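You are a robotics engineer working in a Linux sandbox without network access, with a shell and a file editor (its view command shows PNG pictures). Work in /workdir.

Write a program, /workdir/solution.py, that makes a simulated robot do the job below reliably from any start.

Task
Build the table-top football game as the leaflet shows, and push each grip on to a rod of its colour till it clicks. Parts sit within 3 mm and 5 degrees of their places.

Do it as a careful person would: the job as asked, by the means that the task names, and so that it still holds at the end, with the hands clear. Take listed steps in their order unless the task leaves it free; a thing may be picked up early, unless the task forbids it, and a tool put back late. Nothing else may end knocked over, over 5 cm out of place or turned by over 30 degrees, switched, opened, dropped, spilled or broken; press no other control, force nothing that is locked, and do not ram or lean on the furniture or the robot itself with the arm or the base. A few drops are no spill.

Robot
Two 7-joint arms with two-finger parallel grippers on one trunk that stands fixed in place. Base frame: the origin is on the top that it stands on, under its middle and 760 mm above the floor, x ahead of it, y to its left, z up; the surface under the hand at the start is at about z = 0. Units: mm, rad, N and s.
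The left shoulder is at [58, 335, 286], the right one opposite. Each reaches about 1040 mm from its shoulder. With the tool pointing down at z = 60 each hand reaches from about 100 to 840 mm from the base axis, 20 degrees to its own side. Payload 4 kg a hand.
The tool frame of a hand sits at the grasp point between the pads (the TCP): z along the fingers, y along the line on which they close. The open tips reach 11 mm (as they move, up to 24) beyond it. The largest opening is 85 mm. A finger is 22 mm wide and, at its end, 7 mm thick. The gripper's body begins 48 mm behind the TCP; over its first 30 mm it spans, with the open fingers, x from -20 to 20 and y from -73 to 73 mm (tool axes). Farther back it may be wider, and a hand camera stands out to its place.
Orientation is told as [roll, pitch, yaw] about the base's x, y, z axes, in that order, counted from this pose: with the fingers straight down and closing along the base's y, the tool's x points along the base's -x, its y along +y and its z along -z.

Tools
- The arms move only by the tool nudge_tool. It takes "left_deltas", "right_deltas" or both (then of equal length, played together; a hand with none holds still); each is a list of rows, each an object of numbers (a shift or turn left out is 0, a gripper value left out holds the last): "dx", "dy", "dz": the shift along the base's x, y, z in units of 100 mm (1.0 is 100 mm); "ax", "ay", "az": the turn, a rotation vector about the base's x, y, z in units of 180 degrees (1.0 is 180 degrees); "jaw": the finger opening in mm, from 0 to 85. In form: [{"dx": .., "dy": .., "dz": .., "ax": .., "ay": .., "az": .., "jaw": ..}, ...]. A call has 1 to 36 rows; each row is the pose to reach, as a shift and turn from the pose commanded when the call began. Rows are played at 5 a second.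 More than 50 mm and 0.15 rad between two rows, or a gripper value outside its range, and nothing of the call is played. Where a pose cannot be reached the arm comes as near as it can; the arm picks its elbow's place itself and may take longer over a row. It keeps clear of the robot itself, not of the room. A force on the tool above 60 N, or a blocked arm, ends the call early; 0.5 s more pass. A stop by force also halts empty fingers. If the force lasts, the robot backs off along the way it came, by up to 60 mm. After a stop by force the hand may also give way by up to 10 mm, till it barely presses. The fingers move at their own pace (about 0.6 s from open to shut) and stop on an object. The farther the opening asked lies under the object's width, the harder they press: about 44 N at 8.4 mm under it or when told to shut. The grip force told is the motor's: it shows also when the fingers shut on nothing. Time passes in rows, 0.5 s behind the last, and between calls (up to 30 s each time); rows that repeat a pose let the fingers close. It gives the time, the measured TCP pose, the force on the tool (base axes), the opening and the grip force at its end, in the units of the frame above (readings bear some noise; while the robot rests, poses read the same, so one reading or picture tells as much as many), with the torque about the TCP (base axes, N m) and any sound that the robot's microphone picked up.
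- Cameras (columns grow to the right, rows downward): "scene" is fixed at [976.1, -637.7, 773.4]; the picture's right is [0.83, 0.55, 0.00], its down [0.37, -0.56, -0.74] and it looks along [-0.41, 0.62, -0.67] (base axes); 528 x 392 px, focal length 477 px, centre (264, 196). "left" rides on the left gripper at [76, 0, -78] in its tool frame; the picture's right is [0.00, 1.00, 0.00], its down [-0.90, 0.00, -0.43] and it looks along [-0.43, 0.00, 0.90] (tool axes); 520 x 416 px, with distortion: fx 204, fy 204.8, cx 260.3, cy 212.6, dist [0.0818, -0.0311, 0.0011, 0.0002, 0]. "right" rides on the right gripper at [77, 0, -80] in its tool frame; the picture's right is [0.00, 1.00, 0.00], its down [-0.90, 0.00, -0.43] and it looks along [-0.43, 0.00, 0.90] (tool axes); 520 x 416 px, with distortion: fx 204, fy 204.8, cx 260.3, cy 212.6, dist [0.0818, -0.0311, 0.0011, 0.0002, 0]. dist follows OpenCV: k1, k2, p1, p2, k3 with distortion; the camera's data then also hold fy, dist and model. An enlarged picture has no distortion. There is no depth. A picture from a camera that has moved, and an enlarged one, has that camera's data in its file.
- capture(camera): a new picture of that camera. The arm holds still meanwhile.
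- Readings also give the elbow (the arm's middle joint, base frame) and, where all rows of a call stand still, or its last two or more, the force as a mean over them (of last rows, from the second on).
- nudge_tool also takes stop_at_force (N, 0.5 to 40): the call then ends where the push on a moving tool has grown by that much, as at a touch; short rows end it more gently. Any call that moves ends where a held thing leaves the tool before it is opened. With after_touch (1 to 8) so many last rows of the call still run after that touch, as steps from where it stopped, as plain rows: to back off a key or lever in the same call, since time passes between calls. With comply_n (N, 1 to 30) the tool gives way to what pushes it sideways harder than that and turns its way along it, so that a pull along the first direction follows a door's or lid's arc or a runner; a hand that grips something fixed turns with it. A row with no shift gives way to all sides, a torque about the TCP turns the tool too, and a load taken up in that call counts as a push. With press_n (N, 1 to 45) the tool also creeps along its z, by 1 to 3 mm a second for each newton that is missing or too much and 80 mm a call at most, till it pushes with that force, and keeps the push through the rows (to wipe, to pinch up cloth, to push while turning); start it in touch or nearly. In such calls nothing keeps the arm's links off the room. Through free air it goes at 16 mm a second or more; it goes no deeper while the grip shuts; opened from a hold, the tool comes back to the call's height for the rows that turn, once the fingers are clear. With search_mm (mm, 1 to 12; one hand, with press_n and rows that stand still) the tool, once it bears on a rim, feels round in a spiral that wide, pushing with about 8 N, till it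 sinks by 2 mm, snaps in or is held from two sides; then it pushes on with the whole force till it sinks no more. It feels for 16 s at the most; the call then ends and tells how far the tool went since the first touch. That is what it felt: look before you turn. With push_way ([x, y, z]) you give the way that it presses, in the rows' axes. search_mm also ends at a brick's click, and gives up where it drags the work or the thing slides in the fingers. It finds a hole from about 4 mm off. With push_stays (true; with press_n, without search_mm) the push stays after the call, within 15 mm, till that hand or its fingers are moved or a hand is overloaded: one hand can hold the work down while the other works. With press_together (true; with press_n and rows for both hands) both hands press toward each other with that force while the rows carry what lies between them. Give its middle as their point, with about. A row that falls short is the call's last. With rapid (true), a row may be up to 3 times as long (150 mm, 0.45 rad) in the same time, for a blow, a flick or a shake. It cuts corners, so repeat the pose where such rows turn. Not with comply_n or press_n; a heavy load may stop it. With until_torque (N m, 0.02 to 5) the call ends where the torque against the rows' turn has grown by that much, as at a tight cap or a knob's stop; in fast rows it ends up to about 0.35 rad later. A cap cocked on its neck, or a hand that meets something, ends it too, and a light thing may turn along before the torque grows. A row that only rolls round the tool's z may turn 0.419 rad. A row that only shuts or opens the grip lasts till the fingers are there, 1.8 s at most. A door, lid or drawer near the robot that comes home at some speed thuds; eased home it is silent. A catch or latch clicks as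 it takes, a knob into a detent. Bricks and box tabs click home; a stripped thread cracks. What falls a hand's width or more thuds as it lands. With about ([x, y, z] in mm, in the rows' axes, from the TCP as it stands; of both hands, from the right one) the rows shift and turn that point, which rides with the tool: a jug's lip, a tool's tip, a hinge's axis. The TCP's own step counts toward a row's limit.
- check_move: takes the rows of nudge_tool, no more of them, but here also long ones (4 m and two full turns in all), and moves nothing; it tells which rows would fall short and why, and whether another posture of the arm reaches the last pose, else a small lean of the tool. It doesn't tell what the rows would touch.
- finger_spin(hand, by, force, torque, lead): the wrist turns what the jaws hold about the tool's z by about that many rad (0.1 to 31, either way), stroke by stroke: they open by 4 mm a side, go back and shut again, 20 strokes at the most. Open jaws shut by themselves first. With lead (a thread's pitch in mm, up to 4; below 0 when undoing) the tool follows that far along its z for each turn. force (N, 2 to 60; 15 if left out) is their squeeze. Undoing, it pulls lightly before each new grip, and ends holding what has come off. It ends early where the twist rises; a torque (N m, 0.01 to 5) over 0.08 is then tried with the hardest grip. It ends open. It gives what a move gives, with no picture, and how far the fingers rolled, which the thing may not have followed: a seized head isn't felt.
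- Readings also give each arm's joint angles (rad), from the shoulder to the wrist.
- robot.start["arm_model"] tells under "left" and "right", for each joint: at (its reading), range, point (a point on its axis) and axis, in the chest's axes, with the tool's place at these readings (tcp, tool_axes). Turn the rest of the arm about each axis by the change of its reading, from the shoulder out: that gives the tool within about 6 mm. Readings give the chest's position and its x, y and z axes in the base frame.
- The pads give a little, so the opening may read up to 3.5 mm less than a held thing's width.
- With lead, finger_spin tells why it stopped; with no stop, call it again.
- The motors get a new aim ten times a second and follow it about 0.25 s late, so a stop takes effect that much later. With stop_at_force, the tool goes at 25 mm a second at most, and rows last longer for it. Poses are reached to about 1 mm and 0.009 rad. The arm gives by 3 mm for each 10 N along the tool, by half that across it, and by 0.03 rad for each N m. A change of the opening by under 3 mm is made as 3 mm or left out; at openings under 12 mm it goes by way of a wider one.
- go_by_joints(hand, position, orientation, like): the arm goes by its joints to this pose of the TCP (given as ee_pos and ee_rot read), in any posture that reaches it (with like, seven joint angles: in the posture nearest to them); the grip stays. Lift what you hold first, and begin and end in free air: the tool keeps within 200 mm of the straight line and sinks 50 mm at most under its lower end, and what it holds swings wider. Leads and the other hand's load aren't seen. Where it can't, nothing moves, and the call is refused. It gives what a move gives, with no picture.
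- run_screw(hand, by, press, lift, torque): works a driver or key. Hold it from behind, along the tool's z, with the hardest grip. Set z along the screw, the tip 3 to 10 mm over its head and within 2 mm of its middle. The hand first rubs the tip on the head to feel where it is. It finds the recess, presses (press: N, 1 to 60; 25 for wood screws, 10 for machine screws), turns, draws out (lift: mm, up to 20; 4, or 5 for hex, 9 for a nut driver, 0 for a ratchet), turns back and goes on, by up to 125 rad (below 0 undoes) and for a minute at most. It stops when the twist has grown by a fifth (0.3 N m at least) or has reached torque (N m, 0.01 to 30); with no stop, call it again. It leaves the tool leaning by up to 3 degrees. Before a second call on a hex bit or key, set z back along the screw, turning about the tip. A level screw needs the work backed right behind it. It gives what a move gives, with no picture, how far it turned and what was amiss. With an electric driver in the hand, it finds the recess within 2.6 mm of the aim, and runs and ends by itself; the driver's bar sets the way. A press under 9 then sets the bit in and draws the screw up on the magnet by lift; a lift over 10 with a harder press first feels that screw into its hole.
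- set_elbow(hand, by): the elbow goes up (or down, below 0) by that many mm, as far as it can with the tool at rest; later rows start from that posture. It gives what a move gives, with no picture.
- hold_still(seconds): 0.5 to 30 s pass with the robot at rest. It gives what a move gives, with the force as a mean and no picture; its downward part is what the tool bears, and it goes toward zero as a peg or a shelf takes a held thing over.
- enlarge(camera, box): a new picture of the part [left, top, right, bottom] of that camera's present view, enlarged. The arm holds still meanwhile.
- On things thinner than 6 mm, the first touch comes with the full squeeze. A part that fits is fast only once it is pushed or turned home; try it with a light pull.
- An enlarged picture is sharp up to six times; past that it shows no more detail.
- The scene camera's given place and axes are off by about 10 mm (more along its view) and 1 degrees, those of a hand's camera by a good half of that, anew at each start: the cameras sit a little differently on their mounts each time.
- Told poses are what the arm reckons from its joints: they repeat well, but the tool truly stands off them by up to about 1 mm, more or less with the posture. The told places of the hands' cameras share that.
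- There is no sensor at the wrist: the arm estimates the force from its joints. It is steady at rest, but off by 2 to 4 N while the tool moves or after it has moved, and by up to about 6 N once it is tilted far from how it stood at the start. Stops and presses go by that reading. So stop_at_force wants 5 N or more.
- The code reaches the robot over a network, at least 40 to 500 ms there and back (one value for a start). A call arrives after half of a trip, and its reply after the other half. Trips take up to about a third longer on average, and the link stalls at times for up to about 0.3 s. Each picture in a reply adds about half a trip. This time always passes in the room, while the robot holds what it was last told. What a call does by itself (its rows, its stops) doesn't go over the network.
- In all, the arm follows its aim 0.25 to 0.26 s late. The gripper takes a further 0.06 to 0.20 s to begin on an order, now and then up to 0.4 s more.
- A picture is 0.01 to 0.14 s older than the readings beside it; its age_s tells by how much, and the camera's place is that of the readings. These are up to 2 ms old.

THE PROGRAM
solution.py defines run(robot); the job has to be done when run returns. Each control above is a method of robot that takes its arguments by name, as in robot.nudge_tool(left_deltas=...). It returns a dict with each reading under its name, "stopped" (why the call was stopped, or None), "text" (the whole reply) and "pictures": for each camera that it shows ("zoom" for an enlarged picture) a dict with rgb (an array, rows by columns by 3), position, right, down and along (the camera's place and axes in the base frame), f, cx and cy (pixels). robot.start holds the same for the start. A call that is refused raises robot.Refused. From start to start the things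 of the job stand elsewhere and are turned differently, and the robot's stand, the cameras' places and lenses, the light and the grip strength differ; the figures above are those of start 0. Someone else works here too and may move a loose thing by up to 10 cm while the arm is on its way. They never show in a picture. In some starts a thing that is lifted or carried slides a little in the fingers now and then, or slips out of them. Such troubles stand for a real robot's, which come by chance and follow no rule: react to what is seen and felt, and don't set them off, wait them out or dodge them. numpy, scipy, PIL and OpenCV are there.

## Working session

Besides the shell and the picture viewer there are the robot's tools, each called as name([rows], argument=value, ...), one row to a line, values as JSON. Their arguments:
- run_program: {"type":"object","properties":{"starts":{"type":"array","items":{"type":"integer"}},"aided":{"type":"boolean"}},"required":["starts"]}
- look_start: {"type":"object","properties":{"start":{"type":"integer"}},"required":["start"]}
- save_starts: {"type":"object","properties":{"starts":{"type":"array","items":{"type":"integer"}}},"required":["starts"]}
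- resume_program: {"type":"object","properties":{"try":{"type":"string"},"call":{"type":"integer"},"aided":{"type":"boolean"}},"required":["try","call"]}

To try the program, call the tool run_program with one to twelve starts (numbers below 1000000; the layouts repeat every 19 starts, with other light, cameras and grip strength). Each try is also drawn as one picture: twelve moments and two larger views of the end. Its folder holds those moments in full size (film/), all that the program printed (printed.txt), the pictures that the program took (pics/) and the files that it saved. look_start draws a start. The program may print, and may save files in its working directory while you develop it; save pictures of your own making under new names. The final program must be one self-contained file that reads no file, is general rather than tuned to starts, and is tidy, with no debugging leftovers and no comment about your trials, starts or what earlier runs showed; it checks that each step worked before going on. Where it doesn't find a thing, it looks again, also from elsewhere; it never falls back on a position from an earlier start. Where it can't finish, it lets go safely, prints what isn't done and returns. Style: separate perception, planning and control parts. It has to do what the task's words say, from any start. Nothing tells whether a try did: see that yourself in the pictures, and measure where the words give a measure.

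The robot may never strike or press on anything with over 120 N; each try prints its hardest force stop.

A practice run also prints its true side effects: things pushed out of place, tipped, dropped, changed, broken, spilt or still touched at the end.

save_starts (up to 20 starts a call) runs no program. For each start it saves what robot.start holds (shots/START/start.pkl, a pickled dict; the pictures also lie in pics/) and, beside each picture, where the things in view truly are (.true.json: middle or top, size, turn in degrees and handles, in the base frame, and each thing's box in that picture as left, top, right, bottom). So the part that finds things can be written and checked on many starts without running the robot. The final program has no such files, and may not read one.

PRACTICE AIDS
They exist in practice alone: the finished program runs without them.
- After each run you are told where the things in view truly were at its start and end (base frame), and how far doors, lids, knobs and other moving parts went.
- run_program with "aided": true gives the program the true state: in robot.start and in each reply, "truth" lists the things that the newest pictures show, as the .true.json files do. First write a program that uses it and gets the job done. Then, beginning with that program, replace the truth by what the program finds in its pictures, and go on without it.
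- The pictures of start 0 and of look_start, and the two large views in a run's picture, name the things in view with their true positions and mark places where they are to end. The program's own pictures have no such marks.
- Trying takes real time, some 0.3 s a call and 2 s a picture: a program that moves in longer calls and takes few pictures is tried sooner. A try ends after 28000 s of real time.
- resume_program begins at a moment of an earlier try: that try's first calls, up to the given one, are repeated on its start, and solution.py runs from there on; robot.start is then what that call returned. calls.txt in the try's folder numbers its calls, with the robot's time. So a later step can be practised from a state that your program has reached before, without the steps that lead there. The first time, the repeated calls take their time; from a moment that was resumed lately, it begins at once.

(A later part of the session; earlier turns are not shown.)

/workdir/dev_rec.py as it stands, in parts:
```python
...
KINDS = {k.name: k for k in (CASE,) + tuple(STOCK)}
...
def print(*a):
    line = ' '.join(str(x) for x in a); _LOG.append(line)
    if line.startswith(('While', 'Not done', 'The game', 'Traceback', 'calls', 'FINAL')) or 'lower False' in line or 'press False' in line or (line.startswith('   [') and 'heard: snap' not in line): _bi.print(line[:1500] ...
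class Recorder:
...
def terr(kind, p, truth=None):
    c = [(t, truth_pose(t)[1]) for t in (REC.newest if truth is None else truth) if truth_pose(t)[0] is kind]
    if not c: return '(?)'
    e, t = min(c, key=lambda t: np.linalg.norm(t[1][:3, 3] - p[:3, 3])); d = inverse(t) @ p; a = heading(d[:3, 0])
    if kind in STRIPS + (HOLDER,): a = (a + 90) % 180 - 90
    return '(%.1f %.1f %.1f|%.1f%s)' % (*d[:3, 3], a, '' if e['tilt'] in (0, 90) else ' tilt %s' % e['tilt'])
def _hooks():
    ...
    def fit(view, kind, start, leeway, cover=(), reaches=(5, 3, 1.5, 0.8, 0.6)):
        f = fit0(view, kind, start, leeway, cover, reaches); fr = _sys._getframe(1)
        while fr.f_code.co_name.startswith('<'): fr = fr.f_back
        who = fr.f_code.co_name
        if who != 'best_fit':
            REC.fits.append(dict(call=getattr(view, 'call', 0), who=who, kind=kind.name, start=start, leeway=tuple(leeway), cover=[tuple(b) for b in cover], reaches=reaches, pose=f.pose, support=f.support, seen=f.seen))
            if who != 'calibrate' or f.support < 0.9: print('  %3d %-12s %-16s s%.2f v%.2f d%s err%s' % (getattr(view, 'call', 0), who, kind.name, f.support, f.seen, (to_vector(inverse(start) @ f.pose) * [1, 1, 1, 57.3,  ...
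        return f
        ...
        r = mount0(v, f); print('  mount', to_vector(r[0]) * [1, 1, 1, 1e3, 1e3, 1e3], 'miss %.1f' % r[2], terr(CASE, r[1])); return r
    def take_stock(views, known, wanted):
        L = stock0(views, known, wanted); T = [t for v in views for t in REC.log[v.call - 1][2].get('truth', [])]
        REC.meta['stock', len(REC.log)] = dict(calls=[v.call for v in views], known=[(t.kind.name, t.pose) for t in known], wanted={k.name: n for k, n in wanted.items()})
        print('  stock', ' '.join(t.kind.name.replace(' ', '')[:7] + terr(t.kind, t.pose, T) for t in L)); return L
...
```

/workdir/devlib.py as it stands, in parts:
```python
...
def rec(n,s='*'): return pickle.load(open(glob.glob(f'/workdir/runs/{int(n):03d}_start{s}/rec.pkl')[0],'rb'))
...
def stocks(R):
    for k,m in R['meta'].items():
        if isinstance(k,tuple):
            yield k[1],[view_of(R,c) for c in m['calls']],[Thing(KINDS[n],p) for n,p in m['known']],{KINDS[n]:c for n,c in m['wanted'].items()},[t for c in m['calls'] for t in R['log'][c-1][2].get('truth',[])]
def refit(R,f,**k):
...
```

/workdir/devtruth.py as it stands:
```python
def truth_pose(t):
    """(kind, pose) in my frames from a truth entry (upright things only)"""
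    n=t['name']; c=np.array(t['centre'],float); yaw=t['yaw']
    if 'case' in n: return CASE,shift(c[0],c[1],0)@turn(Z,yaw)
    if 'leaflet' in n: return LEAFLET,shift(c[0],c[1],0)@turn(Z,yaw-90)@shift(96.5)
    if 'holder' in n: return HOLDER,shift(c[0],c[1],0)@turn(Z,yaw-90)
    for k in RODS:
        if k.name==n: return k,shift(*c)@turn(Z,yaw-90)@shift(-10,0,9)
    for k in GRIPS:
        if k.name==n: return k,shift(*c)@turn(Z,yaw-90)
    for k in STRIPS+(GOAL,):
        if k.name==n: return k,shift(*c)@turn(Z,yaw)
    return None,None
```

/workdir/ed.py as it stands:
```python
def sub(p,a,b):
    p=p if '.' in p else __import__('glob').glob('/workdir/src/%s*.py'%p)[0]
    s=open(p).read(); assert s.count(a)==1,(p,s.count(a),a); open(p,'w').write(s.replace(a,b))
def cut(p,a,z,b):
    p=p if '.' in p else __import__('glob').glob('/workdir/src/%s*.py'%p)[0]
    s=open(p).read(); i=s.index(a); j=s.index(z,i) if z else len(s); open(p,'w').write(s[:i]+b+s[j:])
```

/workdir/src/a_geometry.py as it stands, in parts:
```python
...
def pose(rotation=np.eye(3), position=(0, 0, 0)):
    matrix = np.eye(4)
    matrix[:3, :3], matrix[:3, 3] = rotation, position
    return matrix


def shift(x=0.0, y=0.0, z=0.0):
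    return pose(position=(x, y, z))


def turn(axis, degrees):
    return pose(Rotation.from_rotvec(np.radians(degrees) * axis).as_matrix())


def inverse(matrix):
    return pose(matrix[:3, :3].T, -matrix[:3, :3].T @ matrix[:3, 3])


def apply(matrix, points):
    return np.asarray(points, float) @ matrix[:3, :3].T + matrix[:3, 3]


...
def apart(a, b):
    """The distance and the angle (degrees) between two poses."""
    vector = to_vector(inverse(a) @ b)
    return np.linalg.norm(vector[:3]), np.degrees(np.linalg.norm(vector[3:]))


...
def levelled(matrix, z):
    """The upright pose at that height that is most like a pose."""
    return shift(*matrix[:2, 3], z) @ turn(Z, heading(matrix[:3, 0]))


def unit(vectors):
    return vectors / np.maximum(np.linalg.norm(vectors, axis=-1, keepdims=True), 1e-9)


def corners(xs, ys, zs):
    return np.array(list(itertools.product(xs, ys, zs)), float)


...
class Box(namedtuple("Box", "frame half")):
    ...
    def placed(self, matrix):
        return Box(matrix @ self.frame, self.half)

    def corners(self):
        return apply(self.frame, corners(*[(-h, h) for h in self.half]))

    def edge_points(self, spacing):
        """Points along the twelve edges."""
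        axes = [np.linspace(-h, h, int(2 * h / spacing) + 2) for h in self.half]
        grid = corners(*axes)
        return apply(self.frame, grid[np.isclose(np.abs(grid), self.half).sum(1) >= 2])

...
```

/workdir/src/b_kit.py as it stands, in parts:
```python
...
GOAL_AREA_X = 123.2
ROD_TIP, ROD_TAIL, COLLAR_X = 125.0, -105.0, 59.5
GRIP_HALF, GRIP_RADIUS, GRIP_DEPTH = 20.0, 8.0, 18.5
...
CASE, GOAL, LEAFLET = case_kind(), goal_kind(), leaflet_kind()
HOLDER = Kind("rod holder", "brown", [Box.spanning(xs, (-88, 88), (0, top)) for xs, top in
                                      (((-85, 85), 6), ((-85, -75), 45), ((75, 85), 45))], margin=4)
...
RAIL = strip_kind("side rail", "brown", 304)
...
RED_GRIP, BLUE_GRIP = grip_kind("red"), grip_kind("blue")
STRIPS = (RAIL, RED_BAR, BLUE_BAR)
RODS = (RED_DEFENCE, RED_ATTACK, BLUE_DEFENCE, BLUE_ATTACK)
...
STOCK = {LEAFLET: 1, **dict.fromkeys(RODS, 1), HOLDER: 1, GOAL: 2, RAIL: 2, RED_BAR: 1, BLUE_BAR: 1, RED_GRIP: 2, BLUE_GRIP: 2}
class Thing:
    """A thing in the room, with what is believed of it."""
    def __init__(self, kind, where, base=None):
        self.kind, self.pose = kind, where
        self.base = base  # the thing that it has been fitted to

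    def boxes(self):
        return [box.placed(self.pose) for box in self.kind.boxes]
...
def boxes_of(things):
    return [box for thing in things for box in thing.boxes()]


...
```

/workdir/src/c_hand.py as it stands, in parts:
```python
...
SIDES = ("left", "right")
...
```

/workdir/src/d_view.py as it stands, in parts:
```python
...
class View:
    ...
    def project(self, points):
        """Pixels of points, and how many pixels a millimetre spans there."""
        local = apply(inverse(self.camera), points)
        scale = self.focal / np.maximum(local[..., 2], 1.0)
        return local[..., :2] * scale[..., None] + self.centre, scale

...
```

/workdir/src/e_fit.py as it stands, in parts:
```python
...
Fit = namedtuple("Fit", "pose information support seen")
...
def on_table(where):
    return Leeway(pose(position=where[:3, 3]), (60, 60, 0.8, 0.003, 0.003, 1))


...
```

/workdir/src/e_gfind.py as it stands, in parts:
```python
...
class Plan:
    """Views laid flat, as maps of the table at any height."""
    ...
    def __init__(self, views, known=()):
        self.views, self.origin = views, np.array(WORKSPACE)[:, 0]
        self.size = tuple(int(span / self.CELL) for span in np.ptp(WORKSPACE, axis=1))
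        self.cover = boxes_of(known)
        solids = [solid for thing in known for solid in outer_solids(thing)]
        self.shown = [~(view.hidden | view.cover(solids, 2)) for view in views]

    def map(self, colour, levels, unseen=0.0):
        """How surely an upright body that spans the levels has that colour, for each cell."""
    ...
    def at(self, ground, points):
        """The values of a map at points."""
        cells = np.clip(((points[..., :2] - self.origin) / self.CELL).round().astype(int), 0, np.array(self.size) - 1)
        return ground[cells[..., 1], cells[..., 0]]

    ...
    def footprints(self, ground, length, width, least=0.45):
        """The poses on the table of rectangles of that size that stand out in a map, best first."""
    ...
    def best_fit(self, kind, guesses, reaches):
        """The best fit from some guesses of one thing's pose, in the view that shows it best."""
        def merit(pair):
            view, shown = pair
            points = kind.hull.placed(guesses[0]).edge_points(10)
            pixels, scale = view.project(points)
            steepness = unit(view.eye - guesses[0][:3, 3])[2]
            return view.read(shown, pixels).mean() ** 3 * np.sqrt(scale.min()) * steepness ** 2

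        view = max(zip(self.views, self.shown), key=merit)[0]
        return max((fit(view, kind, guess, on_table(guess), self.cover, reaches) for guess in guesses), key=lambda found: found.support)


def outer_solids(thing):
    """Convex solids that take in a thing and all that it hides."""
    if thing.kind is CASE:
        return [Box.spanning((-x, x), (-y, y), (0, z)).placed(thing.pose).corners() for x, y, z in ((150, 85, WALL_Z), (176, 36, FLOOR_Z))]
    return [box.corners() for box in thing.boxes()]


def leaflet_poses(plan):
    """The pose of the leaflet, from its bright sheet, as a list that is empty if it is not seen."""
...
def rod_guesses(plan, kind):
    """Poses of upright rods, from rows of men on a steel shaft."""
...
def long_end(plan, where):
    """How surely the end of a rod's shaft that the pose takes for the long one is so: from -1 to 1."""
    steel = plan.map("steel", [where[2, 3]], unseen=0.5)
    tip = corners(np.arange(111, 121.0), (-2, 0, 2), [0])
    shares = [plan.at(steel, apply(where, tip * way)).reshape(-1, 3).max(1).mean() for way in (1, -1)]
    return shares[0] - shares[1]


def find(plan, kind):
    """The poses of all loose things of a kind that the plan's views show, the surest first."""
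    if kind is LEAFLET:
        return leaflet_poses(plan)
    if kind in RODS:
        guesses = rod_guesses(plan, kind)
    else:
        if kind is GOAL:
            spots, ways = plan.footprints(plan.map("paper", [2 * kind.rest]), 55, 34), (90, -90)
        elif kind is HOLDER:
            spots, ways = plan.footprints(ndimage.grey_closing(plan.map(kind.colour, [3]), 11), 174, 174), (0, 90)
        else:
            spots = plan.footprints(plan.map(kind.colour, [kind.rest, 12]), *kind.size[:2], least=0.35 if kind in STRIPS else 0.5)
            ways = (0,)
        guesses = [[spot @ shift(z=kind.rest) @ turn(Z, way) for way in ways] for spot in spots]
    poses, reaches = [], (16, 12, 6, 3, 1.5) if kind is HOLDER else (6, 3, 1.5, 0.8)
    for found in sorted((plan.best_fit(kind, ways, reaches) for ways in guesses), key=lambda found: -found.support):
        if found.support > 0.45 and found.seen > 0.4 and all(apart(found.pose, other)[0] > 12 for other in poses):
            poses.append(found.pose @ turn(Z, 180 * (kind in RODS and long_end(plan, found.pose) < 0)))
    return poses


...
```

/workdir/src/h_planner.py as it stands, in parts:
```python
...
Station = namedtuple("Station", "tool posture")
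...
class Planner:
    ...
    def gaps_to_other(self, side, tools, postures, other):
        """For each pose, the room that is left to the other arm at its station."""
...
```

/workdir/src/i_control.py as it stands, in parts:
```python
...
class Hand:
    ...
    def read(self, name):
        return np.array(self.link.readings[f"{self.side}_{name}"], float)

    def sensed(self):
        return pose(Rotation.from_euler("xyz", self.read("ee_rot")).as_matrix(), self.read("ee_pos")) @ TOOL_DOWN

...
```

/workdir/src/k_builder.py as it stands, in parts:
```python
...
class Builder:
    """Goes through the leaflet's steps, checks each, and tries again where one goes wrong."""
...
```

View /workdir/runs/020_start8/film.png

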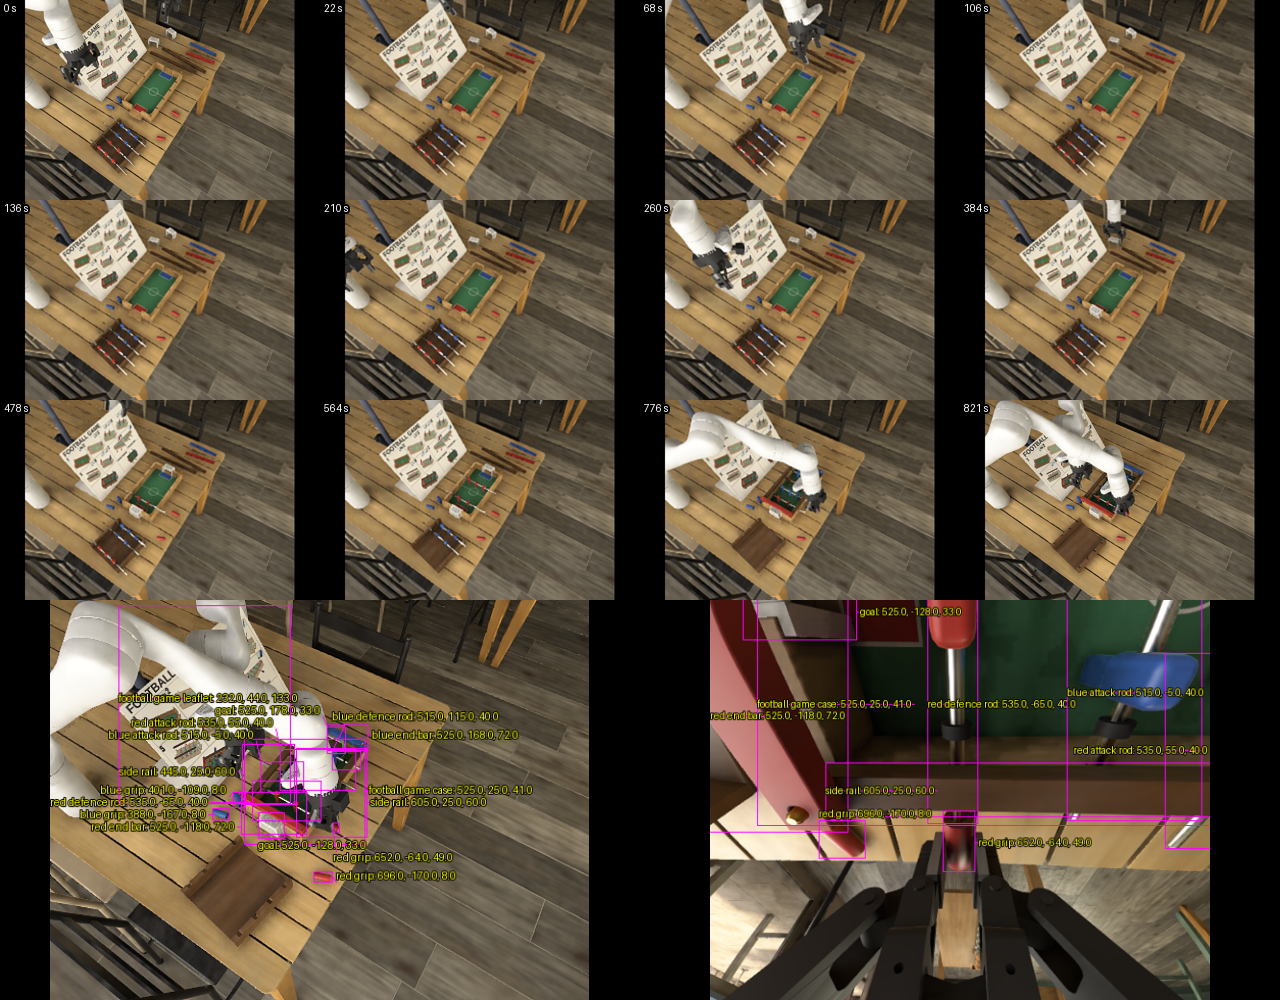

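```bash
cd /workdir && cat > /tmp/t.py <<'EOF'
exec(open('devlib.py').read())
import types
for n,s,calls in ((20,8,range(338,360)),(20,1,range(338,345))):
    R=rec(n,s); B=Builder(types.SimpleNamespace(start=R['start'])); P=B.planner; rd=dict(R['start'])
    for k,(name,kw,r) in enumerate(R['log'],1):
        if isinstance(r,str):
            if k in calls: print(k,name,kw)
            continue
        rd.update(r); B.crew.link.readings={**R['start'],**rd,'pictures':R['start']['pictures']}
        if k in calls and name!='enlarge':
            L,Rr=B.crew.hands['left'],B.crew.hands['right']; sl,sr=Station(L.sensed(),L.read('joint angles')),Station(Rr.sensed(),Rr.read('joint angles'))
            print(k,name,'gap %.0f'%P.gaps_to_other('left',sl.tool[None],sl.posture[None],sr)[0],sl.tool[:3,3].round(),sl.posture,sr.tool[:3,3].round(),sr.posture)
    print(R['log'][calls[-3]-1][2]['text'][-700:])
print(np.array(R['start']['arm_model']['right']['range']))
EOF
python3 /tmp/t.py; cat t_stock.py
```

```text
339 nudge_tool gap 41 [422. -65.  62.] [ 0.67  0.82 -0.26  1.49  0.25  0.86  2.11] [680. -62.  69.] [ 0.31  0.98 -0.3   1.13  0.43  0.9   2.44]
340 nudge_tool gap 41 [422. -66.  62.] [ 0.67  0.82 -0.27  1.49  0.26  0.86  2.12] [680. -62.  69.] [ 0.31  0.98 -0.3   1.13  0.43  0.9   2.44]
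343 nudge_tool gap 37 [422. -66.  62.] [ 0.67  0.82 -0.27  1.49  0.26  0.86  2.12] [677. -62.  69.] [ 0.32  0.98 -0.29  1.13  0.43  0.91  2.44]
344 nudge_tool gap 35 [422. -66.  62.] [ 0.67  0.82 -0.27  1.49  0.26  0.86  2.12] [673. -62.  69.] [ 0.32  0.97 -0.29  1.15  0.44  0.9   2.43]
345 nudge_tool gap 35 [422. -66.  62.] [ 0.67  0.82 -0.27  1.49  0.26  0.86  2.12] [670. -62.  69.] [ 0.32  0.96 -0.29  1.16  0.44  0.89  2.42]
346 nudge_tool gap 34 [422. -66.  62.] [ 0.67  0.82 -0.27  1.49  0.26  0.86  2.12] [668. -63.  69.] [ 0.32  0.96 -0.29  1.17  0.44  0.89  2.42]
347 nudge_tool gap 33 [422. -66.  62.] [ 0.67  0.82 -0.27  1.49  0.26  0.86  2.12] [664. -62.  69.] [ 0.33  0.95 -0.29  1.19  0.44  0.88  2.41]
348 nudge_tool gap 31 [423. -64.  62.] [ 0.67  0.82 -0.27  1.49  0.26  0.86  2.12] [661. -63.  69.] [ 0.33  0.95 -0.29  1.2   0.44  0.87  2.41]
349 nudge_tool gap 30 [423. -66.  62.] [ 0.67  0.82 -0.27  1.49  0.26  0.87  2.12] [658. -62.  69.] [ 0.33  0.94 -0.29  1.21  0.44  0.87  2.4 ]
350 nudge_tool gap 29 [423. -66.  62.] [ 0.67  0.82 -0.27  1.49  0.26  0.86  2.12] [655. -63.  69.] [ 0.33  0.94 -0.29  1.23  0.44  0.86  2.4 ]
351 nudge_tool gap 30 [420. -66.  62.] [ 0.68  0.82 -0.27  1.5   0.26  0.86  2.12] [652. -62.  69.] [ 0.33  0.93 -0.28  1.24  0.45  0.85  2.39]
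352 nudge_tool gap 26 [420. -66.  62.] [ 0.67  0.82 -0.27  1.49  0.25  0.87  2.12] [652. -63.  70.] [ 0.33  0.93 -0.28  1.25  0.45  0.84  2.38]
353 nudge_tool gap 30 [419. -66.  62.] [ 0.67  0.82 -0.27  1.5   0.26  0.86  2.11] [651. -63.  71.] [ 0.33  0.92 -0.28  1.25  0.45  0.84  2.38]
354 nudge_tool gap 25 [420. -66.  62.] [ 0.67  0.82 -0.27  1.49  0.25  0.87  2.12] [650. -63.  70.] [ 0.34  0.92 -0.28  1.26  0.45  0.84  2.38]
355 nudge_tool gap 25 [421. -66.  62.] [ 0.67  0.82 -0.27  1.49  0.26  0.87  2.12] [652. -62.  69.] [ 0.34  0.93 -0.28  1.24  0.46  0.85  2.38]
356 nudge_tool gap 25 [421. -66.  62.] [ 0.67  0.82 -0.27  1.49  0.26  0.87  2.12] [652. -62.  69.] [ 0.34  0.93 -0.28  1.24  0.46  0.85  2.38]
357 nudge_tool gap 0 [422. -67. 139.] [ 0.67  0.71 -0.29  1.41  0.21  1.05  2.15] [652. -62.  69.] [ 0.34  0.93 -0.28  1.24  0.46  0.85  2.38]
358 nudge_tool gap 0 [422. -66. 139.] [ 0.67  0.71 -0.29  1.41  0.21  1.05  2.15] [652. -62.  69.] [ 0.34  0.93 -0.28  1.24  0.46  0.85  2.38]
359 nudge_tool gap 0 [422. -66. 139.] [ 0.67  0.71 -0.29  1.41  0.21  1.05  2.15] [652. -62.  69.] [ 0.34  0.93 -0.28  1.24  0.46  0.85  2.38]
force: 0.1
left_joint angles: [0.665, 0.714, -0.286, 1.414, 0.213, 1.049, 2.15]
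left_elbow: [278.9, 164.9, 605.1]
left hand out of reach, approached as far as the arm can: row 6 (row 6: the arm would meet the other arm; short by 11.0 mm and 0.0 rad)
right_ee_pos: [651.8, -62.0, 69.1]
right_ee_rot: [-0.021, -0.215, 0.006]
right_ft_force: [1.0, -1.9, 0.3]
right_torque: [-0.01, 0.06, 0.13]
right_width: 15.6
right_gripper_force: 20.8
right_joint angles: [0.342, 0.929, -0.276, 1.243, 0.456, 0.853, 2.375]
right_elbow: [378.0, -223.1, 538.9]
left joints allow a turn about the tool's z of: [0.698, 0.0]
chest position: [0.0, -0.0, 285.9]
chest axes: [[1.0, 0.0, 0.0], [0.0, 1.0, 0.0], [0.0, 0.0, 1.0]]
338 nudge_tool gap 310 [319.  -3. 112.] [ 1.06  0.52  0.22  1.89 -0.16  0.75 -0.74] [ 218. -769.  381.] [ 1.43 -0.43  2.4   1.19  0.29  1.62  1.4 ]
340 nudge_tool gap 316 [318.  -4.  68.] [ 1.04  0.6   0.19  1.92 -0.19  0.64 -0.72] [ 218. -769.  381.] [ 1.43 -0.43  2.4   1.19  0.29  1.62  1.4 ]
341 go_by_joints {'hand': 'right', 'position': [578.4428737813475, -4.0514219953329915, 157.11698233111096], 'orientation': [0.0014073616757366292, 9.722641987286451e-05, 3.132913324728973], 'like': [0.43034425016687666, 0.8674607454537367, -0.3, 1.0389862042058764, 0.23969917714735384, 1.2667410654312472, -0.709797809433995]}
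342 nudge_tool gap 102 [317.  -3.  68.] [ 1.04  0.6   0.19  1.92 -0.19  0.64 -0.72] [ 527. -118.  191.] [ 3.06 -1.22  1.59  1.11  1.08  1.94 -1.14]
343 go_by_joints gap 323 [317.  -3.  68.] [ 1.04  0.6   0.19  1.92 -0.19  0.64 -0.72] [ 217. -767.  380.] [-1.38  0.38 -0.25  1.16  0.1   1.61  1.52]
344 nudge_tool gap 254 [ 334. -119.   71.] [ 1.16  0.77  0.23  1.53 -0.22  0.87 -0.9 ] [ 217. -767.  380.] [-1.38  0.38 -0.25  1.16  0.1   1.61  1.52]
nt angles: [1.042, 0.604, 0.194, 1.922, -0.192, 0.639, -0.716]
left_elbow: [185.9, 125.8, 630.9]
right_ee_pos: [527.2, -118.2, 191.0]
right_ee_rot: [0.141, -0.244, 3.074]
right_ft_force: [0.7, -0.7, -1.7]
right_torque: [-0.13, -0.01, 0.06]
right_width: 84.8
right_gripper_force: 0.0
right_joint angles: [3.06, -1.216, 1.587, 1.112, 1.079, 1.944, -1.143]
right_elbow: [452.1, -350.0, 437.8]
right hand out of reach, approached as far as the arm can: row 19 (row 19: joint 1 at its end (1 is at the shoulder); short by 3.0 mm and 0.0 rad)
right joints allow a turn about the tool's z of: [1.92, -4.189]
chest position: [-0.1, -0.1, 285.9]
chest axes: [[1.0, 0.0, 0.0], [0.0, 1.0, 0.0], [0.0, 0.0, 1.0]]
[[-3.05  3.05]
 [-2.2   2.2 ]
 [-3.05  3.05]
 [ 0.03  2.53]
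 [-3.05  3.05]
 [-2.04  2.04]
 [-3.05  3.05]]
exec(open('devlib.py').read())
bf=Plan.best_fit; S={}
def best_fit(p,kind,g,r):
    f=bf(p,kind,g,r); S.setdefault(kind.name,[]).append('%.2f'%f.support); return f
Plan.best_fit=best_fit
for a in sys.argv[1:]:
    n,s=a.split(':'); R=rec(n,s)
    for k,V,known,wanted,T in stocks(R):
        S.clear(); L=take_stock(V,known,wanted)
        print(a,k,' '.join(t.kind.name.replace(' ','')[:7]+terr(t.kind,t.pose,T)+'/'.join(S.get(t.kind.name,[])) for t in L), 'MISSING',[k.name for k,c in wanted.items() if sum(t.kind is k for t in L)<c],flush=True)
```

```bash
cd /workdir && cat > /tmp/t.py <<'EOF'
exec(open('devlib.py').read())
for n,s in ((20,1),(20,6),(20,8),(20,12)):
    R=rec(n,s); prev={x:np.array(R['start'][x+'_joint angles']) for x in SIDES}; print('start',s)
    for k,(name,kw,r) in enumerate(R['log'],1):
        if isinstance(r,str): print(k,name,r); continue
        for x in SIDES:
            if x+'_joint angles' in r:
                q=np.array(r[x+'_joint angles'])
                odd=lambda q: q[1]<-0.15 or abs(q[2])>1.3 or abs(q[4])>1.8 or q[5]<0
                if odd(q)!=odd(prev[x]) or (name=='go_by_joints' and kw['hand']==x and np.abs(q-kw['like']).max()>0.5): print(' ',k,name,x,prev[x],'->',q,np.array(kw.get('like',[])),np.round(r[x+'_ee_pos']))
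                prev[x]=q
EOF
python3 /tmp/t.py | head -70; cat > /tmp/t2.py <<'EOF'
exec(open('devlib.py').read())
R=rec(20,8); bf=Plan.best_fit
def best_fit(p,kind,g,r):
    f=bf(p,kind,g,r)
    if kind in (RAIL,BLUE_GRIP): print('   ',kind.name,g[0][:2,3].round(),'s%.2f v%.2f'%(f.support,f.seen))
    return f
Plan.best_fit=best_fit
for i,(k,V,known,wanted,T) in enumerate(stocks(R)):
    if i in (1,3): print(k); L=take_stock(V,known,wanted)
EOF
python3 /tmp/t2.py
```

```text
start 1
  34 go_by_joints left [-1.4   0.38 -0.27  1.16  0.1   1.61  1.51] -> [ 0.06 -0.28 -0.28  2.05 -0.53  1.25  1.37] [ 0.03 -0.29 -0.3   2.05 -0.53  1.26  1.39] [232. 108. 345.]
  36 go_by_joints left [ 0.06 -0.28 -0.28  2.05 -0.53  1.25  1.37] -> [-0.29 -0.1  -0.26  1.79 -0.18  1.45  1.62] [-0.33 -0.11 -0.3   1.79 -0.19  1.46  1.63] [327. 277. 360.]
  322 nudge_tool right [ 1.19  0.67  0.36  1.41 -0.24  1.11 -0.8 ] -> [ 1.21 -0.65  1.74  1.19  0.65  1.77  1.09] [] [ 218. -768.  380.]
341 go_by_joints it found no way there; nothing moved
  343 go_by_joints right [ 3.06 -1.22  1.59  1.11  1.08  1.94 -1.14] -> [-1.38  0.38 -0.25  1.16  0.1   1.61  1.52] [-1.41  0.38 -0.3   1.16  0.11  1.61  1.5 ] [ 217. -767.  380.]
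  351 nudge_tool left [ 1.17  0.7   0.25  1.5  -0.19  0.97 -0.93] -> [ 1.19 -0.56  1.85  1.26  0.54  1.69  1.13] [] [217. 753. 376.]
  370 go_by_joints left [ 0.91 -0.4   0.9   1.89  0.09  1.6   2.58] -> [-0.18  0.49 -0.3   1.07 -0.01  1.58  1.49] [-0.18  0.49 -0.3   1.07 -0.01  1.58  1.49] [566. 292. 358.]
start 6
start 8
  34 go_by_joints left [-1.41  0.38 -0.29  1.17  0.1   1.61  1.52] -> [ 0.01 -0.16 -0.3   1.97 -0.5   1.23  1.42] [ 0.01 -0.16 -0.3   1.97 -0.5   1.23  1.42] [280. 109. 345.]
  36 go_by_joints left [ 0.01 -0.16 -0.3   1.97 -0.5   1.23  1.42] -> [-0.12  0.01 -0.13  1.69 -0.16  1.44  1.58] [-0.28  0.02 -0.3   1.68 -0.15  1.44  1.58] [376. 278. 359.]
  47 go_by_joints right [-0.34  0.51 -0.28  1.04  0.02  1.51  0.88] -> [-0.39 -0.27 -0.3   1.92 -0.1   1.33  0.11] [-0.39 -0.27 -0.3   1.91 -0.1   1.34  0.11] [ 311. -318.  359.]
  49 go_by_joints right [-0.39 -0.27 -0.3   1.92 -0.1   1.33  0.11] -> [-1.41  0.38 -0.28  1.18  0.1   1.6   1.51] [-1.42  0.38 -0.3   1.17  0.11  1.61  1.51] [ 215. -766.  379.]
  56 go_by_joints left [-0.48  0.41 -0.26  1.19 -0.03  1.46  1.03] -> [-0.59 -0.37 -0.3   1.96 -0.15  1.39  0.32] [-0.59 -0.37 -0.3   1.96 -0.16  1.39  0.32] [277. 341. 360.]
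  58 go_by_joints left [-0.59 -0.37 -0.3   1.96 -0.15  1.39  0.32] -> [-1.4   0.38 -0.26  1.17  0.09  1.61  1.52] [-1.42  0.38 -0.3   1.17  0.11  1.61  1.51] [214. 767. 380.]
  68 go_by_joints right [-0.03  0.11 -0.27  1.59 -0.06  1.32  0.56] -> [ 0.34 -0.27 -0.3   2.04 -0.3   0.96  0.52] [ 0.34 -0.27 -0.3   2.04 -0.3   0.96  0.52] [268. -76. 345.]
  70 go_by_joints right [ 0.34 -0.27 -0.3   2.04 -0.3   0.96  0.52] -> [-1.41  0.38 -0.29  1.17  0.11  1.61  1.51] [-1.42  0.38 -0.3   1.17  0.11  1.61  1.51] [ 215. -767.  380.]
  71 go_by_joints left [-1.4   0.38 -0.26  1.17  0.09  1.61  1.52] -> [-0.01 -0.17 -0.32  1.97 -0.5   1.23  1.41] [ 0.01 -0.16 -0.3   1.97 -0.5   1.23  1.42] [280. 109. 345.]
  73 go_by_joints left [-0.01 -0.17 -0.32  1.97 -0.5   1.23  1.41] -> [-0.14  0.01 -0.15  1.69 -0.15  1.44  1.58] [-0.28  0.02 -0.3   1.68 -0.15  1.44  1.58] [376. 279. 359.]
  84 go_by_joints right [-0.34  0.51 -0.29  1.05  0.02  1.5   0.88] -> [-0.39 -0.28 -0.3   1.92 -0.1   1.33  0.11] [-0.39 -0.27 -0.3   1.91 -0.1   1.34  0.11] [ 311. -317.  359.]
  86 go_by_joints right [-0.39 -0.28 -0.3   1.92 -0.1   1.33  0.11] -> [-1.41  0.38 -0.28  1.17  0.1   1.61  1.51] [-1.42  0.38 -0.3   1.17  0.11  1.61  1.51] [ 215. -766.  379.]
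  93 go_by_joints left [-0.5   0.42 -0.3   1.18 -0.01  1.47  1.02] -> [-0.6  -0.37 -0.3   1.96 -0.16  1.39  0.33] [-0.59 -0.37 -0.3   1.96 -0.16  1.39  0.32] [277. 341. 360.]
  95 go_by_joints left [-0.6  -0.37 -0.3   1.96 -0.16  1.39  0.33] -> [-1.41  0.38 -0.28  1.17  0.1   1.6   1.52] [-1.42  0.38 -0.3   1.17  0.11  1.61  1.51] [214. 767. 380.]
  105 go_by_joints right [-0.02  0.11 -0.27  1.59 -0.04  1.32  0.55] -> [ 0.34 -0.27 -0.3   2.04 -0.3   0.96  0.53] [ 0.34 -0.27 -0.3   2.04 -0.3   0.96  0.53] [269. -76. 345.]
  107 go_by_joints right [ 0.34 -0.27 -0.3   2.04 -0.3   0.96  0.53] -> [-1.4   0.38 -0.27  1.17  0.1   1.6   1.52] [-1.42  0.38 -0.3   1.17  0.11  1.61  1.51] [ 214. -767.  380.]
  108 go_by_joints left [-1.41  0.38 -0.28  1.17  0.1   1.6   1.52] -> [ 0.   -0.16 -0.3   1.97 -0.5   1.23  1.41] [ 0.01 -0.16 -0.3   1.97 -0.5   1.23  1.42] [280. 109. 346.]
  110 go_by_joints left [ 0.   -0.16 -0.3   1.97 -0.5   1.23  1.41] -> [-0.12  0.01 -0.13  1.69 -0.15  1.44  1.58] [-0.28  0.02 -0.3   1.68 -0.15  1.44  1.58] [376. 278. 360.]
  121 go_by_joints right [-0.34  0.51 -0.29  1.05  0.02  1.5   0.88] -> [-0.4  -0.28 -0.31  1.91 -0.1   1.34  0.12] [-0.39 -0.27 -0.3   1.91 -0.1   1.34  0.11] [ 311. -318.  359.]
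  123 go_by_joints right [-0.4  -0.28 -0.31  1.91 -0.1   1.34  0.12] -> [-1.4   0.38 -0.27  1.17  0.1   1.61  1.51] [-1.42  0.38 -0.3   1.17  0.11  1.61  1.51] [ 214. -767.  380.]
  130 go_by_joints left [-0.49  0.42 -0.29  1.19 -0.02  1.47  1.02] -> [-0.59 -0.37 -0.3   1.96 -0.15  1.39  0.32] [-0.59 -0.37 -0.3   1.96 -0.16  1.39  0.32] [278. 341. 360.]
  132 go_by_joints left [-0.59 -0.37 -0.3   1.96 -0.15  1.39  0.32] -> [-0.58  0.37 -0.26  2.08  0.14  0.71 -1.07] [-0.61  0.38 -0.3   2.07  0.17  0.71 -1.1 ] [386. 458. 131.]
  189 go_by_joints right [-0.02  0.11 -0.26  1.59 -0.05  1.31  0.56] -> [ 0.35 -0.27 -0.29  2.04 -0.29  0.96  0.52] [ 0.34 -0.27 -0.3   2.04 -0.3   0.96  0.52] [269. -76. 345.]
  191 go_by_joints right [ 0.35 -0.27 -0.29  2.04 -0.29  0.96  0.52] -> [-1.42  0.38 -0.29  1.17  0.1   1.61  1.52] [-1.42  0.38 -0.3   1.17  0.11  1.61  1.51] [ 214. -767.  380.]
  192 go_by_joints left [-1.44  0.38 -0.33  1.17  0.12  1.6   1.5 ] -> [ 0.01 -0.17 -0.29  1.97 -0.5   1.22  1.41] [ 0.01 -0.16 -0.3   1.97 -0.5   1.23  1.42] [280. 110. 345.]
  194 go_by_joints left [ 0.01 -0.17 -0.29  1.97 -0.5   1.22  1.41] -> [-0.12  0.01 -0.12  1.69 -0.16  1.44  1.59] [-0.28  0.02 -0.3   1.68 -0.15  1.44  1.58] [377. 279. 360.]
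  223 go_by_joints right [-0.03  0.11 -0.28  1.59 -0.05  1.31  0.55] -> [ 0.35 -0.27 -0.3   2.04 -0.29  0.96  0.51] [ 0.34 -0.27 -0.3   2.04 -0.3   0.96  0.52] [268. -76. 345.]
  225 go_by_joints right [ 0.35 -0.27 -0.3   2.04 -0.29  0.96  0.51] -> [-1.39  0.38 -0.26  1.16  0.1   1.61  1.52] [-1.42  0.38 -0.3   1.17  0.11  1.61  1.51] [ 214. -767.  380.]
  226 go_by_joints left [-1.41  0.38 -0.28  1.17  0.1   1.61  1.52] -> [ 0.02 -0.17 -0.28  1.98 -0.5   1.22  1.42] [ 0.01 -0.16 -0.3   1.97 -0.5   1.23  1.42] [280. 109. 345.]
  228 go_by_joints left [ 0.02 -0.17 -0.28  1.98 -0.5   1.22  1.42] -> [-0.11  0.01 -0.11  1.69 -0.16  1.44  1.58] [-0.28  0.02 -0.3   1.68 -0.15  1.44  1.58] [376. 279. 359.]
start 12
  34 go_by_joints right [-0.46  0.01 -0.23  1.82  0.3   1.64 -2.42] -> [-0.07 -0.29 -0.3   1.92  0.    1.63 -2.57] [-0.08 -0.29 -0.3   1.92  0.    1.63 -2.56] [ 212. -289.  360.]
  36 go_by_joints right [-0.07 -0.29 -0.3   1.92  0.    1.63 -2.57] -> [-1.4   0.38 -0.27  1.17  0.1   1.61  1.51] [-1.42  0.38 -0.3   1.17  0.11  1.61  1.51] [ 215. -767.  380.]
  160 go_by_joints right [-0.83  0.34 -0.29  1.3  -0.04  1.59  2.12] -> [-1.02 -0.24 -0.25  1.89 -0.21  1.48  1.58] [-1.1  -0.24 -0.3   1.89 -0.22  1.49  1.61] [ 262. -431.  360.]
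  164 go_by_joints right [-1.   -0.48 -0.26  2.14 -0.55  1.58  1.85] -> [-1.41  0.38 -0.29  1.17  0.11  1.61  1.52] [-1.42  0.38 -0.3   1.17  0.11  1.61  1.51] [ 214. -767.  380.]
  196 nudge_tool left [ 0.17  0.77 -0.23  1.82 -1.36  0.12 -1.33] -> [-0.07  0.92 -0.62  1.81 -1.38 -0.16 -1.15] [] [618.  60.  50.]
  199 nudge_tool left [-0.11  0.99 -0.69  1.81 -1.23 -0.23 -1.25] -> [ 0.11  0.63 -0.23  1.96 -1.37  0.16 -1.3 ] [] [580.  98. 110.]
  252 go_by_joints right [-0.8   0.39 -0.29  1.23 -0.04  1.49  1.32] -> [-1.04 -0.19 -0.25  1.86 -0.16  1.36  0.82] [-1.1  -0.19 -0.3   1.86 -0.17  1.36  0.83] [ 284. -481.  359.]
  256 go_by_joints right [-0.35 -0.15 -0.31  1.85 -0.27  1.35  0.58] -> [-1.41  0.38 -0.28  1.16  0.1   1.61  1.51] [-1.42  0.38 -0.3   1.17  0.11  1.61  1.51] [ 214. -767.  380.]
  289 go_by_joints right [-0.59  0.41 -0.29  1.2  -0.03  1.47  1.11] -> [-0.78 -0.18 -0.26  1.85 -0.12  1.33  0.53] [-0.83 -0.18 -0.3   1.85 -0.13  1.33  0.55] [ 323. -432.  360.]
  293 go_by_joints right [-0.31 -0.68 -0.3   2.19 -0.44  1.24  0.62] -> [-1.41  0.38 -0.29  1.17  0.1   1.6   1.51] [-1.42  0.38 -0.3   1.17  0.11  1.61  1.51] [ 215. -767.  379.]
  326 go_by_joints right [-0.58  0.41 -0.29  1.2  -0.03  1.47  1.11] -> [-0.77 -0.18 -0.25  1.85 -0.12  1.32  0.54] [-0.83 -0.18 -0.3   1.85 -0.13  1.33  0.55] [ 323. -432.  359.]
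  330 go_by_joints right [-0.31 -0.68 -0.3   2.19 -0.44  1.24  0.62] -> [-1.4   0.38 -0.27  1.17  0.09  1.61  1.52] [-1.42  0.38 -0.3   1.17  0.11  1.61  1.51] [ 214. -768.  379.]
  363 go_by_joints right [-0.59  0.41 -0.29  1.2  -0.03  1.47  1.11] -> [-0.77 -0.18 -0.25  1.85 -0.13  1.32  0.55] [-0.83 -0.18 -0.3   1.85 -0.13  1.33  0.55] [ 323. -432.  359.]
  367 go_by_joints right [-0.3  -0.68 -0.3   2.18 -0.43  1.25  0.62] -> [-1.41  0.38 -0.28  1.17  0.1   1.61  1.52] [-1.42  0.38 -0.3   1.17  0.11  1.61  1.51] [ 214. -767.  380.]
57
    side rail [545. 306.] s0.82 v1.00
    side rail [501. 256.] s0.71 v1.00
    side rail [ 626. -348.] s0.45 v0.85
    blue grip [ 400. -109.] s0.96 v1.00
    blue grip [ 388. -166.] s0.00 v1.00
94
    side rail [545. 306.] s0.87 v1.00
    side rail [502. 256.] s0.44 v1.00
    side rail [ 627. -346.] s0.19 v0.77
    blue grip [ 400. -109.] s0.92 v1.00
    blue grip [ 388. -167.] s0.87 v1.00
```

```bash
cd /workdir && cat > /tmp/e4.py <<'EOF'
import sys; sys.path.insert(0,'/workdir')
from ed import *
# finding
cut('e_gfind', '''        """The best fit from some guesses''', '\n\ndef outer_solids', '''        """The best fit from some guesses of one thing's pose, in the views that show it best."""
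        def merit(pair):
            view, shown = pair
            pixels, scale = view.project(kind.hull.placed(guesses[0]).edge_points(10))
            steepness = unit(view.eye - guesses[0][:3, 3])[2]
            return view.read(shown, pixels).mean() ** 3 * np.sqrt(scale.min()) * steepness ** 2

        best = Fit(guesses[0], None, 0.0, 0.0)
        for view, _ in sorted(zip(self.views, self.shown), key=merit, reverse=True)[:3]:
            for guess in guesses if best.support < 0.8 else ():
                found = fit(view, kind, guess, on_table(guess), self.cover, reaches)
                if found.seen > 0.4 and found.support > best.support:
                    best = found
        return best
''')
sub('e_gfind', "        self.cover = boxes_of(known)\n", "        self.known, self.cover = known, boxes_of(known)\n")
cut('e_gfind', 'def find(plan, kind)', '', '''def holder_poses(plan):
    """The pose of the rod holder, as a list that is empty if it is not seen; all four rods in it give it away."""
    rods = [thing.pose for thing in plan.known if thing.kind in RODS and thing.base is None]
    ground = ndimage.grey_closing(plan.map(HOLDER.colour, [3]), 11)
    if not rods:
        spots = [[spot, spot @ turn(Z, 90)] for spot in plan.footprints(ground, 174, 174)]
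        fits = [plan.best_fit(HOLDER, ways, (16, 12, 6, 3, 1.5)) for ways in spots]
        return [found.pose for found in sorted(fits, key=lambda found: -found.support) if found.support > 0.45]
    spots = [levelled(rod, 0) @ shift(y=slot) for rod in rods for slot in HOLDER_SLOTS]
    floor = corners(np.arange(-70, 71.0, 5), np.arange(-85, 86.0, 5), [0])

    def merit(spot):
        inside = sum(np.linalg.norm(apply(inverse(spot), rod[:3, 3])[:2]) < 75 for rod in rods)
        return inside + plan.at(ground, apply(spot, floor)).mean()

    return [max(spots, key=merit)]


def find(plan, kind, least):
    """The poses of the loose things of a kind that the plan's views bear out by at least so much, the surest first."""
    if kind in (LEAFLET, HOLDER):
        return leaflet_poses(plan) if kind is LEAFLET else holder_poses(plan)
    if kind in RODS:
        guesses = rod_guesses(plan, kind)
    else:
        if kind is GOAL:
            spots, ways = plan.footprints(plan.map("paper", [2 * kind.rest]), 55, 34), (90, -90)
        else:
            spots = plan.footprints(plan.map(kind.colour, [kind.rest, 12]), *kind.size[:2], least=0.35 if kind in STRIPS else 0.5)
            ways = (0,)
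        guesses = [[spot @ shift(z=kind.rest) @ turn(Z, way) for way in ways] for spot in spots]
    poses = []
    for found in sorted((plan.best_fit(kind, ways, (6, 3, 1.5, 0.8)) for ways in guesses), key=lambda found: -found.support):
        if found.support > least and all(apart(found.pose, other)[0] > 12 for other in poses):
            poses.append(found.pose @ turn(Z, 180 * (kind in RODS and long_end(plan, found.pose) < 0)))
    return poses


def take_stock(views, known, least):
    """The things of the kit that views show besides the known ones."""
    things = []
    for kind, count in STOCK.items():
        missing = count - sum(thing.kind is kind for thing in known)
        if missing:
            things += [Thing(kind, where) for where in find(Plan(views, known + things), kind, least)[:missing]]
    return things


''')
sub('b_', "ROD_TIP, ROD_TAIL", "HOLDER_SLOTS = (-67.5, -22.5, 22.5, 67.5)\nROD_TIP, ROD_TAIL")
sub('b_', "        self.base = base  # the thing that it has been fitted to\n", "        self.base = base  # the thing that it has been fitted to\n        self.conviction = 0.0  # how much has been seen that says it faces this way and not the opposite one\n")
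sub('/workdir/devlib.py', "[Thing(KINDS[n],p) for n,p in m['known']],{KINDS[n]:c for n,c in m['wanted'].items()},", "[Thing(KINDS[n],p,base=(None if n in ('leaflet','rod holder') or 'wanted' not in m and not b else 1)) for (n,p),b in zip(m['known'],m.get('based',[1]*99))],m.get('least',0.45),")
sub('/workdir/dev_rec.py', "def take_stock(views, known, wanted):\n        L = stock0(views, known, wanted)", "def take_stock(views, known, least):\n        L = stock0(views, known, least)")
sub('/workdir/dev_rec.py', "wanted={k.name: n for k, n in wanted.items()})", "based=[t.base is not None for t in known], least=least)")
open('/workdir/t_stock.py','w').write('''exec(open('devlib.py').read())
bf=Plan.best_fit; S=[]
def best_fit(p,kind,g,r):
    f=bf(p,kind,g,r); S.append((kind,f)); return f
Plan.best_fit=best_fit
for a in sys.argv[1:]:
    n,s,*only=a.split(':'); R=rec(n,s)
    for i,(k,V,known,least,T) in enumerate(stocks(R)):
        if only and str(i) not in only[0].split(','): continue
        S.clear(); t0=time.time(); L=take_stock(V,known,least)
        def off(kind,p): return min([np.linalg.norm(truth_pose(t)[1][:2,3]-p[:2,3]) for t in T if truth_pose(t)[0] is kind],default=99)
        true=sorted((round(f.support,2),kd.name) for kd,f in S if off(kd,f.pose)<6 and any(np.allclose(t.pose[:3,3],f.pose[:3,3]) for t in L))[:2]
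        false=sorted(((round(f.support,2),kd.name) for kd,f in S if off(kd,f.pose)>=12),reverse=True)[:2]
        print(a,k,len(V),'low',true,'false',false,'BAD',[t.kind.name+terr(t.kind,t.pose,T) for t in L if off(t.kind,t.pose)>4.5],'MISSING',[kd.name for kd,c in STOCK.items() if sum(t.kind is kd for t in L+known)<c],'%.0fs'%(time.time()-t0),flush=True)
'''.replace("round(f.support,2)","round(float(f.support),2)"))
EOF
python3 /tmp/e4.py && export OMP_NUM_THREADS=1; (python3 t_stock.py 20:8 19:2 19:5 > /tmp/s1.txt 2>&1 &); python3 t_stock.py 20:1 20:6 20:12:0,1,2 19:3:0,1 18:0:0,1,2 > /tmp/s2.txt 2>&1; sleep 30; cat /tmp/s1.txt /tmp/s2.txt
```

```text
20:8 39 7 low [(0.67, 'red defence rod'), (0.72, 'blue defence rod')] false [(0.42, 'goal'), (0.31, 'goal')] BAD [] MISSING [] 11s
20:8 57 15 low [(0.65, 'red defence rod'), (0.73, 'blue defence rod')] false [(0.49, 'goal'), (0.44, 'goal')] BAD [] MISSING [] 19s
20:8 76 7 low [(0.66, 'red defence rod'), (0.67, 'red attack rod')] false [(0.48, 'goal'), (0.34, 'red defence rod')] BAD [] MISSING [] 11s
20:8 94 15 low [(0.62, 'red attack rod'), (0.69, 'red defence rod')] false [(0.53, 'goal'), (0.37, 'goal')] BAD [] MISSING [] 19s
20:8 113 7 low [(0.63, 'red attack rod'), (0.65, 'red defence rod')] false [(0.42, 'goal'), (0.38, 'goal')] BAD [] MISSING [] 11s
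20:8 131 15 low [(0.62, 'red attack rod'), (0.69, 'red defence rod')] false [(0.46, 'goal'), (0.38, 'goal')] BAD [] MISSING [] 19s
20:8 197 7 low [(0.67, 'red attack rod'), (0.72, 'blue defence rod')] false [] BAD [] MISSING [] 9s
20:8 231 7 low [(0.74, 'blue attack rod'), (0.76, 'blue defence rod')] false [] BAD [] MISSING [] 7s
19:2 39 7 low [(0.75, 'red defence rod'), (0.76, 'blue attack rod')] false [(0.22, 'red defence rod'), (0.14, 'red defence rod')] BAD [] MISSING [] 8s
19:2 79 7 low [(0.53, 'red attack rod'), (0.71, 'blue attack rod')] false [(0.38, 'red defence rod'), (0.28, 'red defence rod')] BAD [] MISSING [] 8s
19:2 267 7 low [(0.82, 'rod holder'), (0.91, 'blue grip')] false [] BAD [] MISSING [] 4s
19:2 311 7 low [(0.92, 'red grip'), (0.93, 'rod holder')] false [] BAD [] MISSING [] 4s
20:1 39 7 low [(0.72, 'blue defence rod'), (0.78, 'red defence rod')] false [(0.49, 'goal'), (0.45, 'goal')] BAD [] MISSING [] 12s
20:1 371 7 low [(0.91, 'blue grip'), (0.92, 'rod holder')] false [] BAD [] MISSING [] 4s
20:6 39 7 low [(0.66, 'red attack rod'), (0.68, 'red defence rod')] false [(0.42, 'goal'), (0.31, 'goal')] BAD [] MISSING [] 10s
20:12:0,1,2 42 7 low [(0.78, 'red attack rod'), (0.8, 'goal')] false [(0.39, 'goal'), (0.34, 'goal')] BAD [] MISSING [] 10s
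20:12:0,1,2 170 7 low [(0.81, 'red grip'), (0.84, 'red end bar')] false [] BAD [] MISSING [] 6s
20:12:0,1,2 262 7 low [(0.85, 'rod holder'), (0.91, 'red grip')] false [] BAD [] MISSING [] 4s
19:3:0,1 39 7 low [(0.7, 'blue defence rod'), (0.72, 'red attack rod')] false [(0.38, 'goal')] BAD [] MISSING [] 10s
19:3:0,1 90 7 low [(0.66, 'blue defence rod'), (0.67, 'red attack rod')] false [(0.4, 'red defence rod'), (0.37, 'goal')] BAD [] MISSING [] 12s
18:0:0,1,2 39 7 low [(0.64, 'red attack rod'), (0.66, 'red defence rod')] false [(0.34, 'goal'), (0.26, 'goal')] BAD [] MISSING [] 11s
18:0:0,1,2 65 7 low [(0.65, 'red attack rod'), (0.67, 'blue defence rod')] false [(0.56, 'goal'), (0.43, 'red defence rod')] BAD [] MISSING [] 11s
18:0:0,1,2 128 7 low [(0.59, 'red attack rod'), (0.64, 'blue defence rod')] false [(0.47, 'blue defence rod')] BAD [] MISSING [] 10s
```

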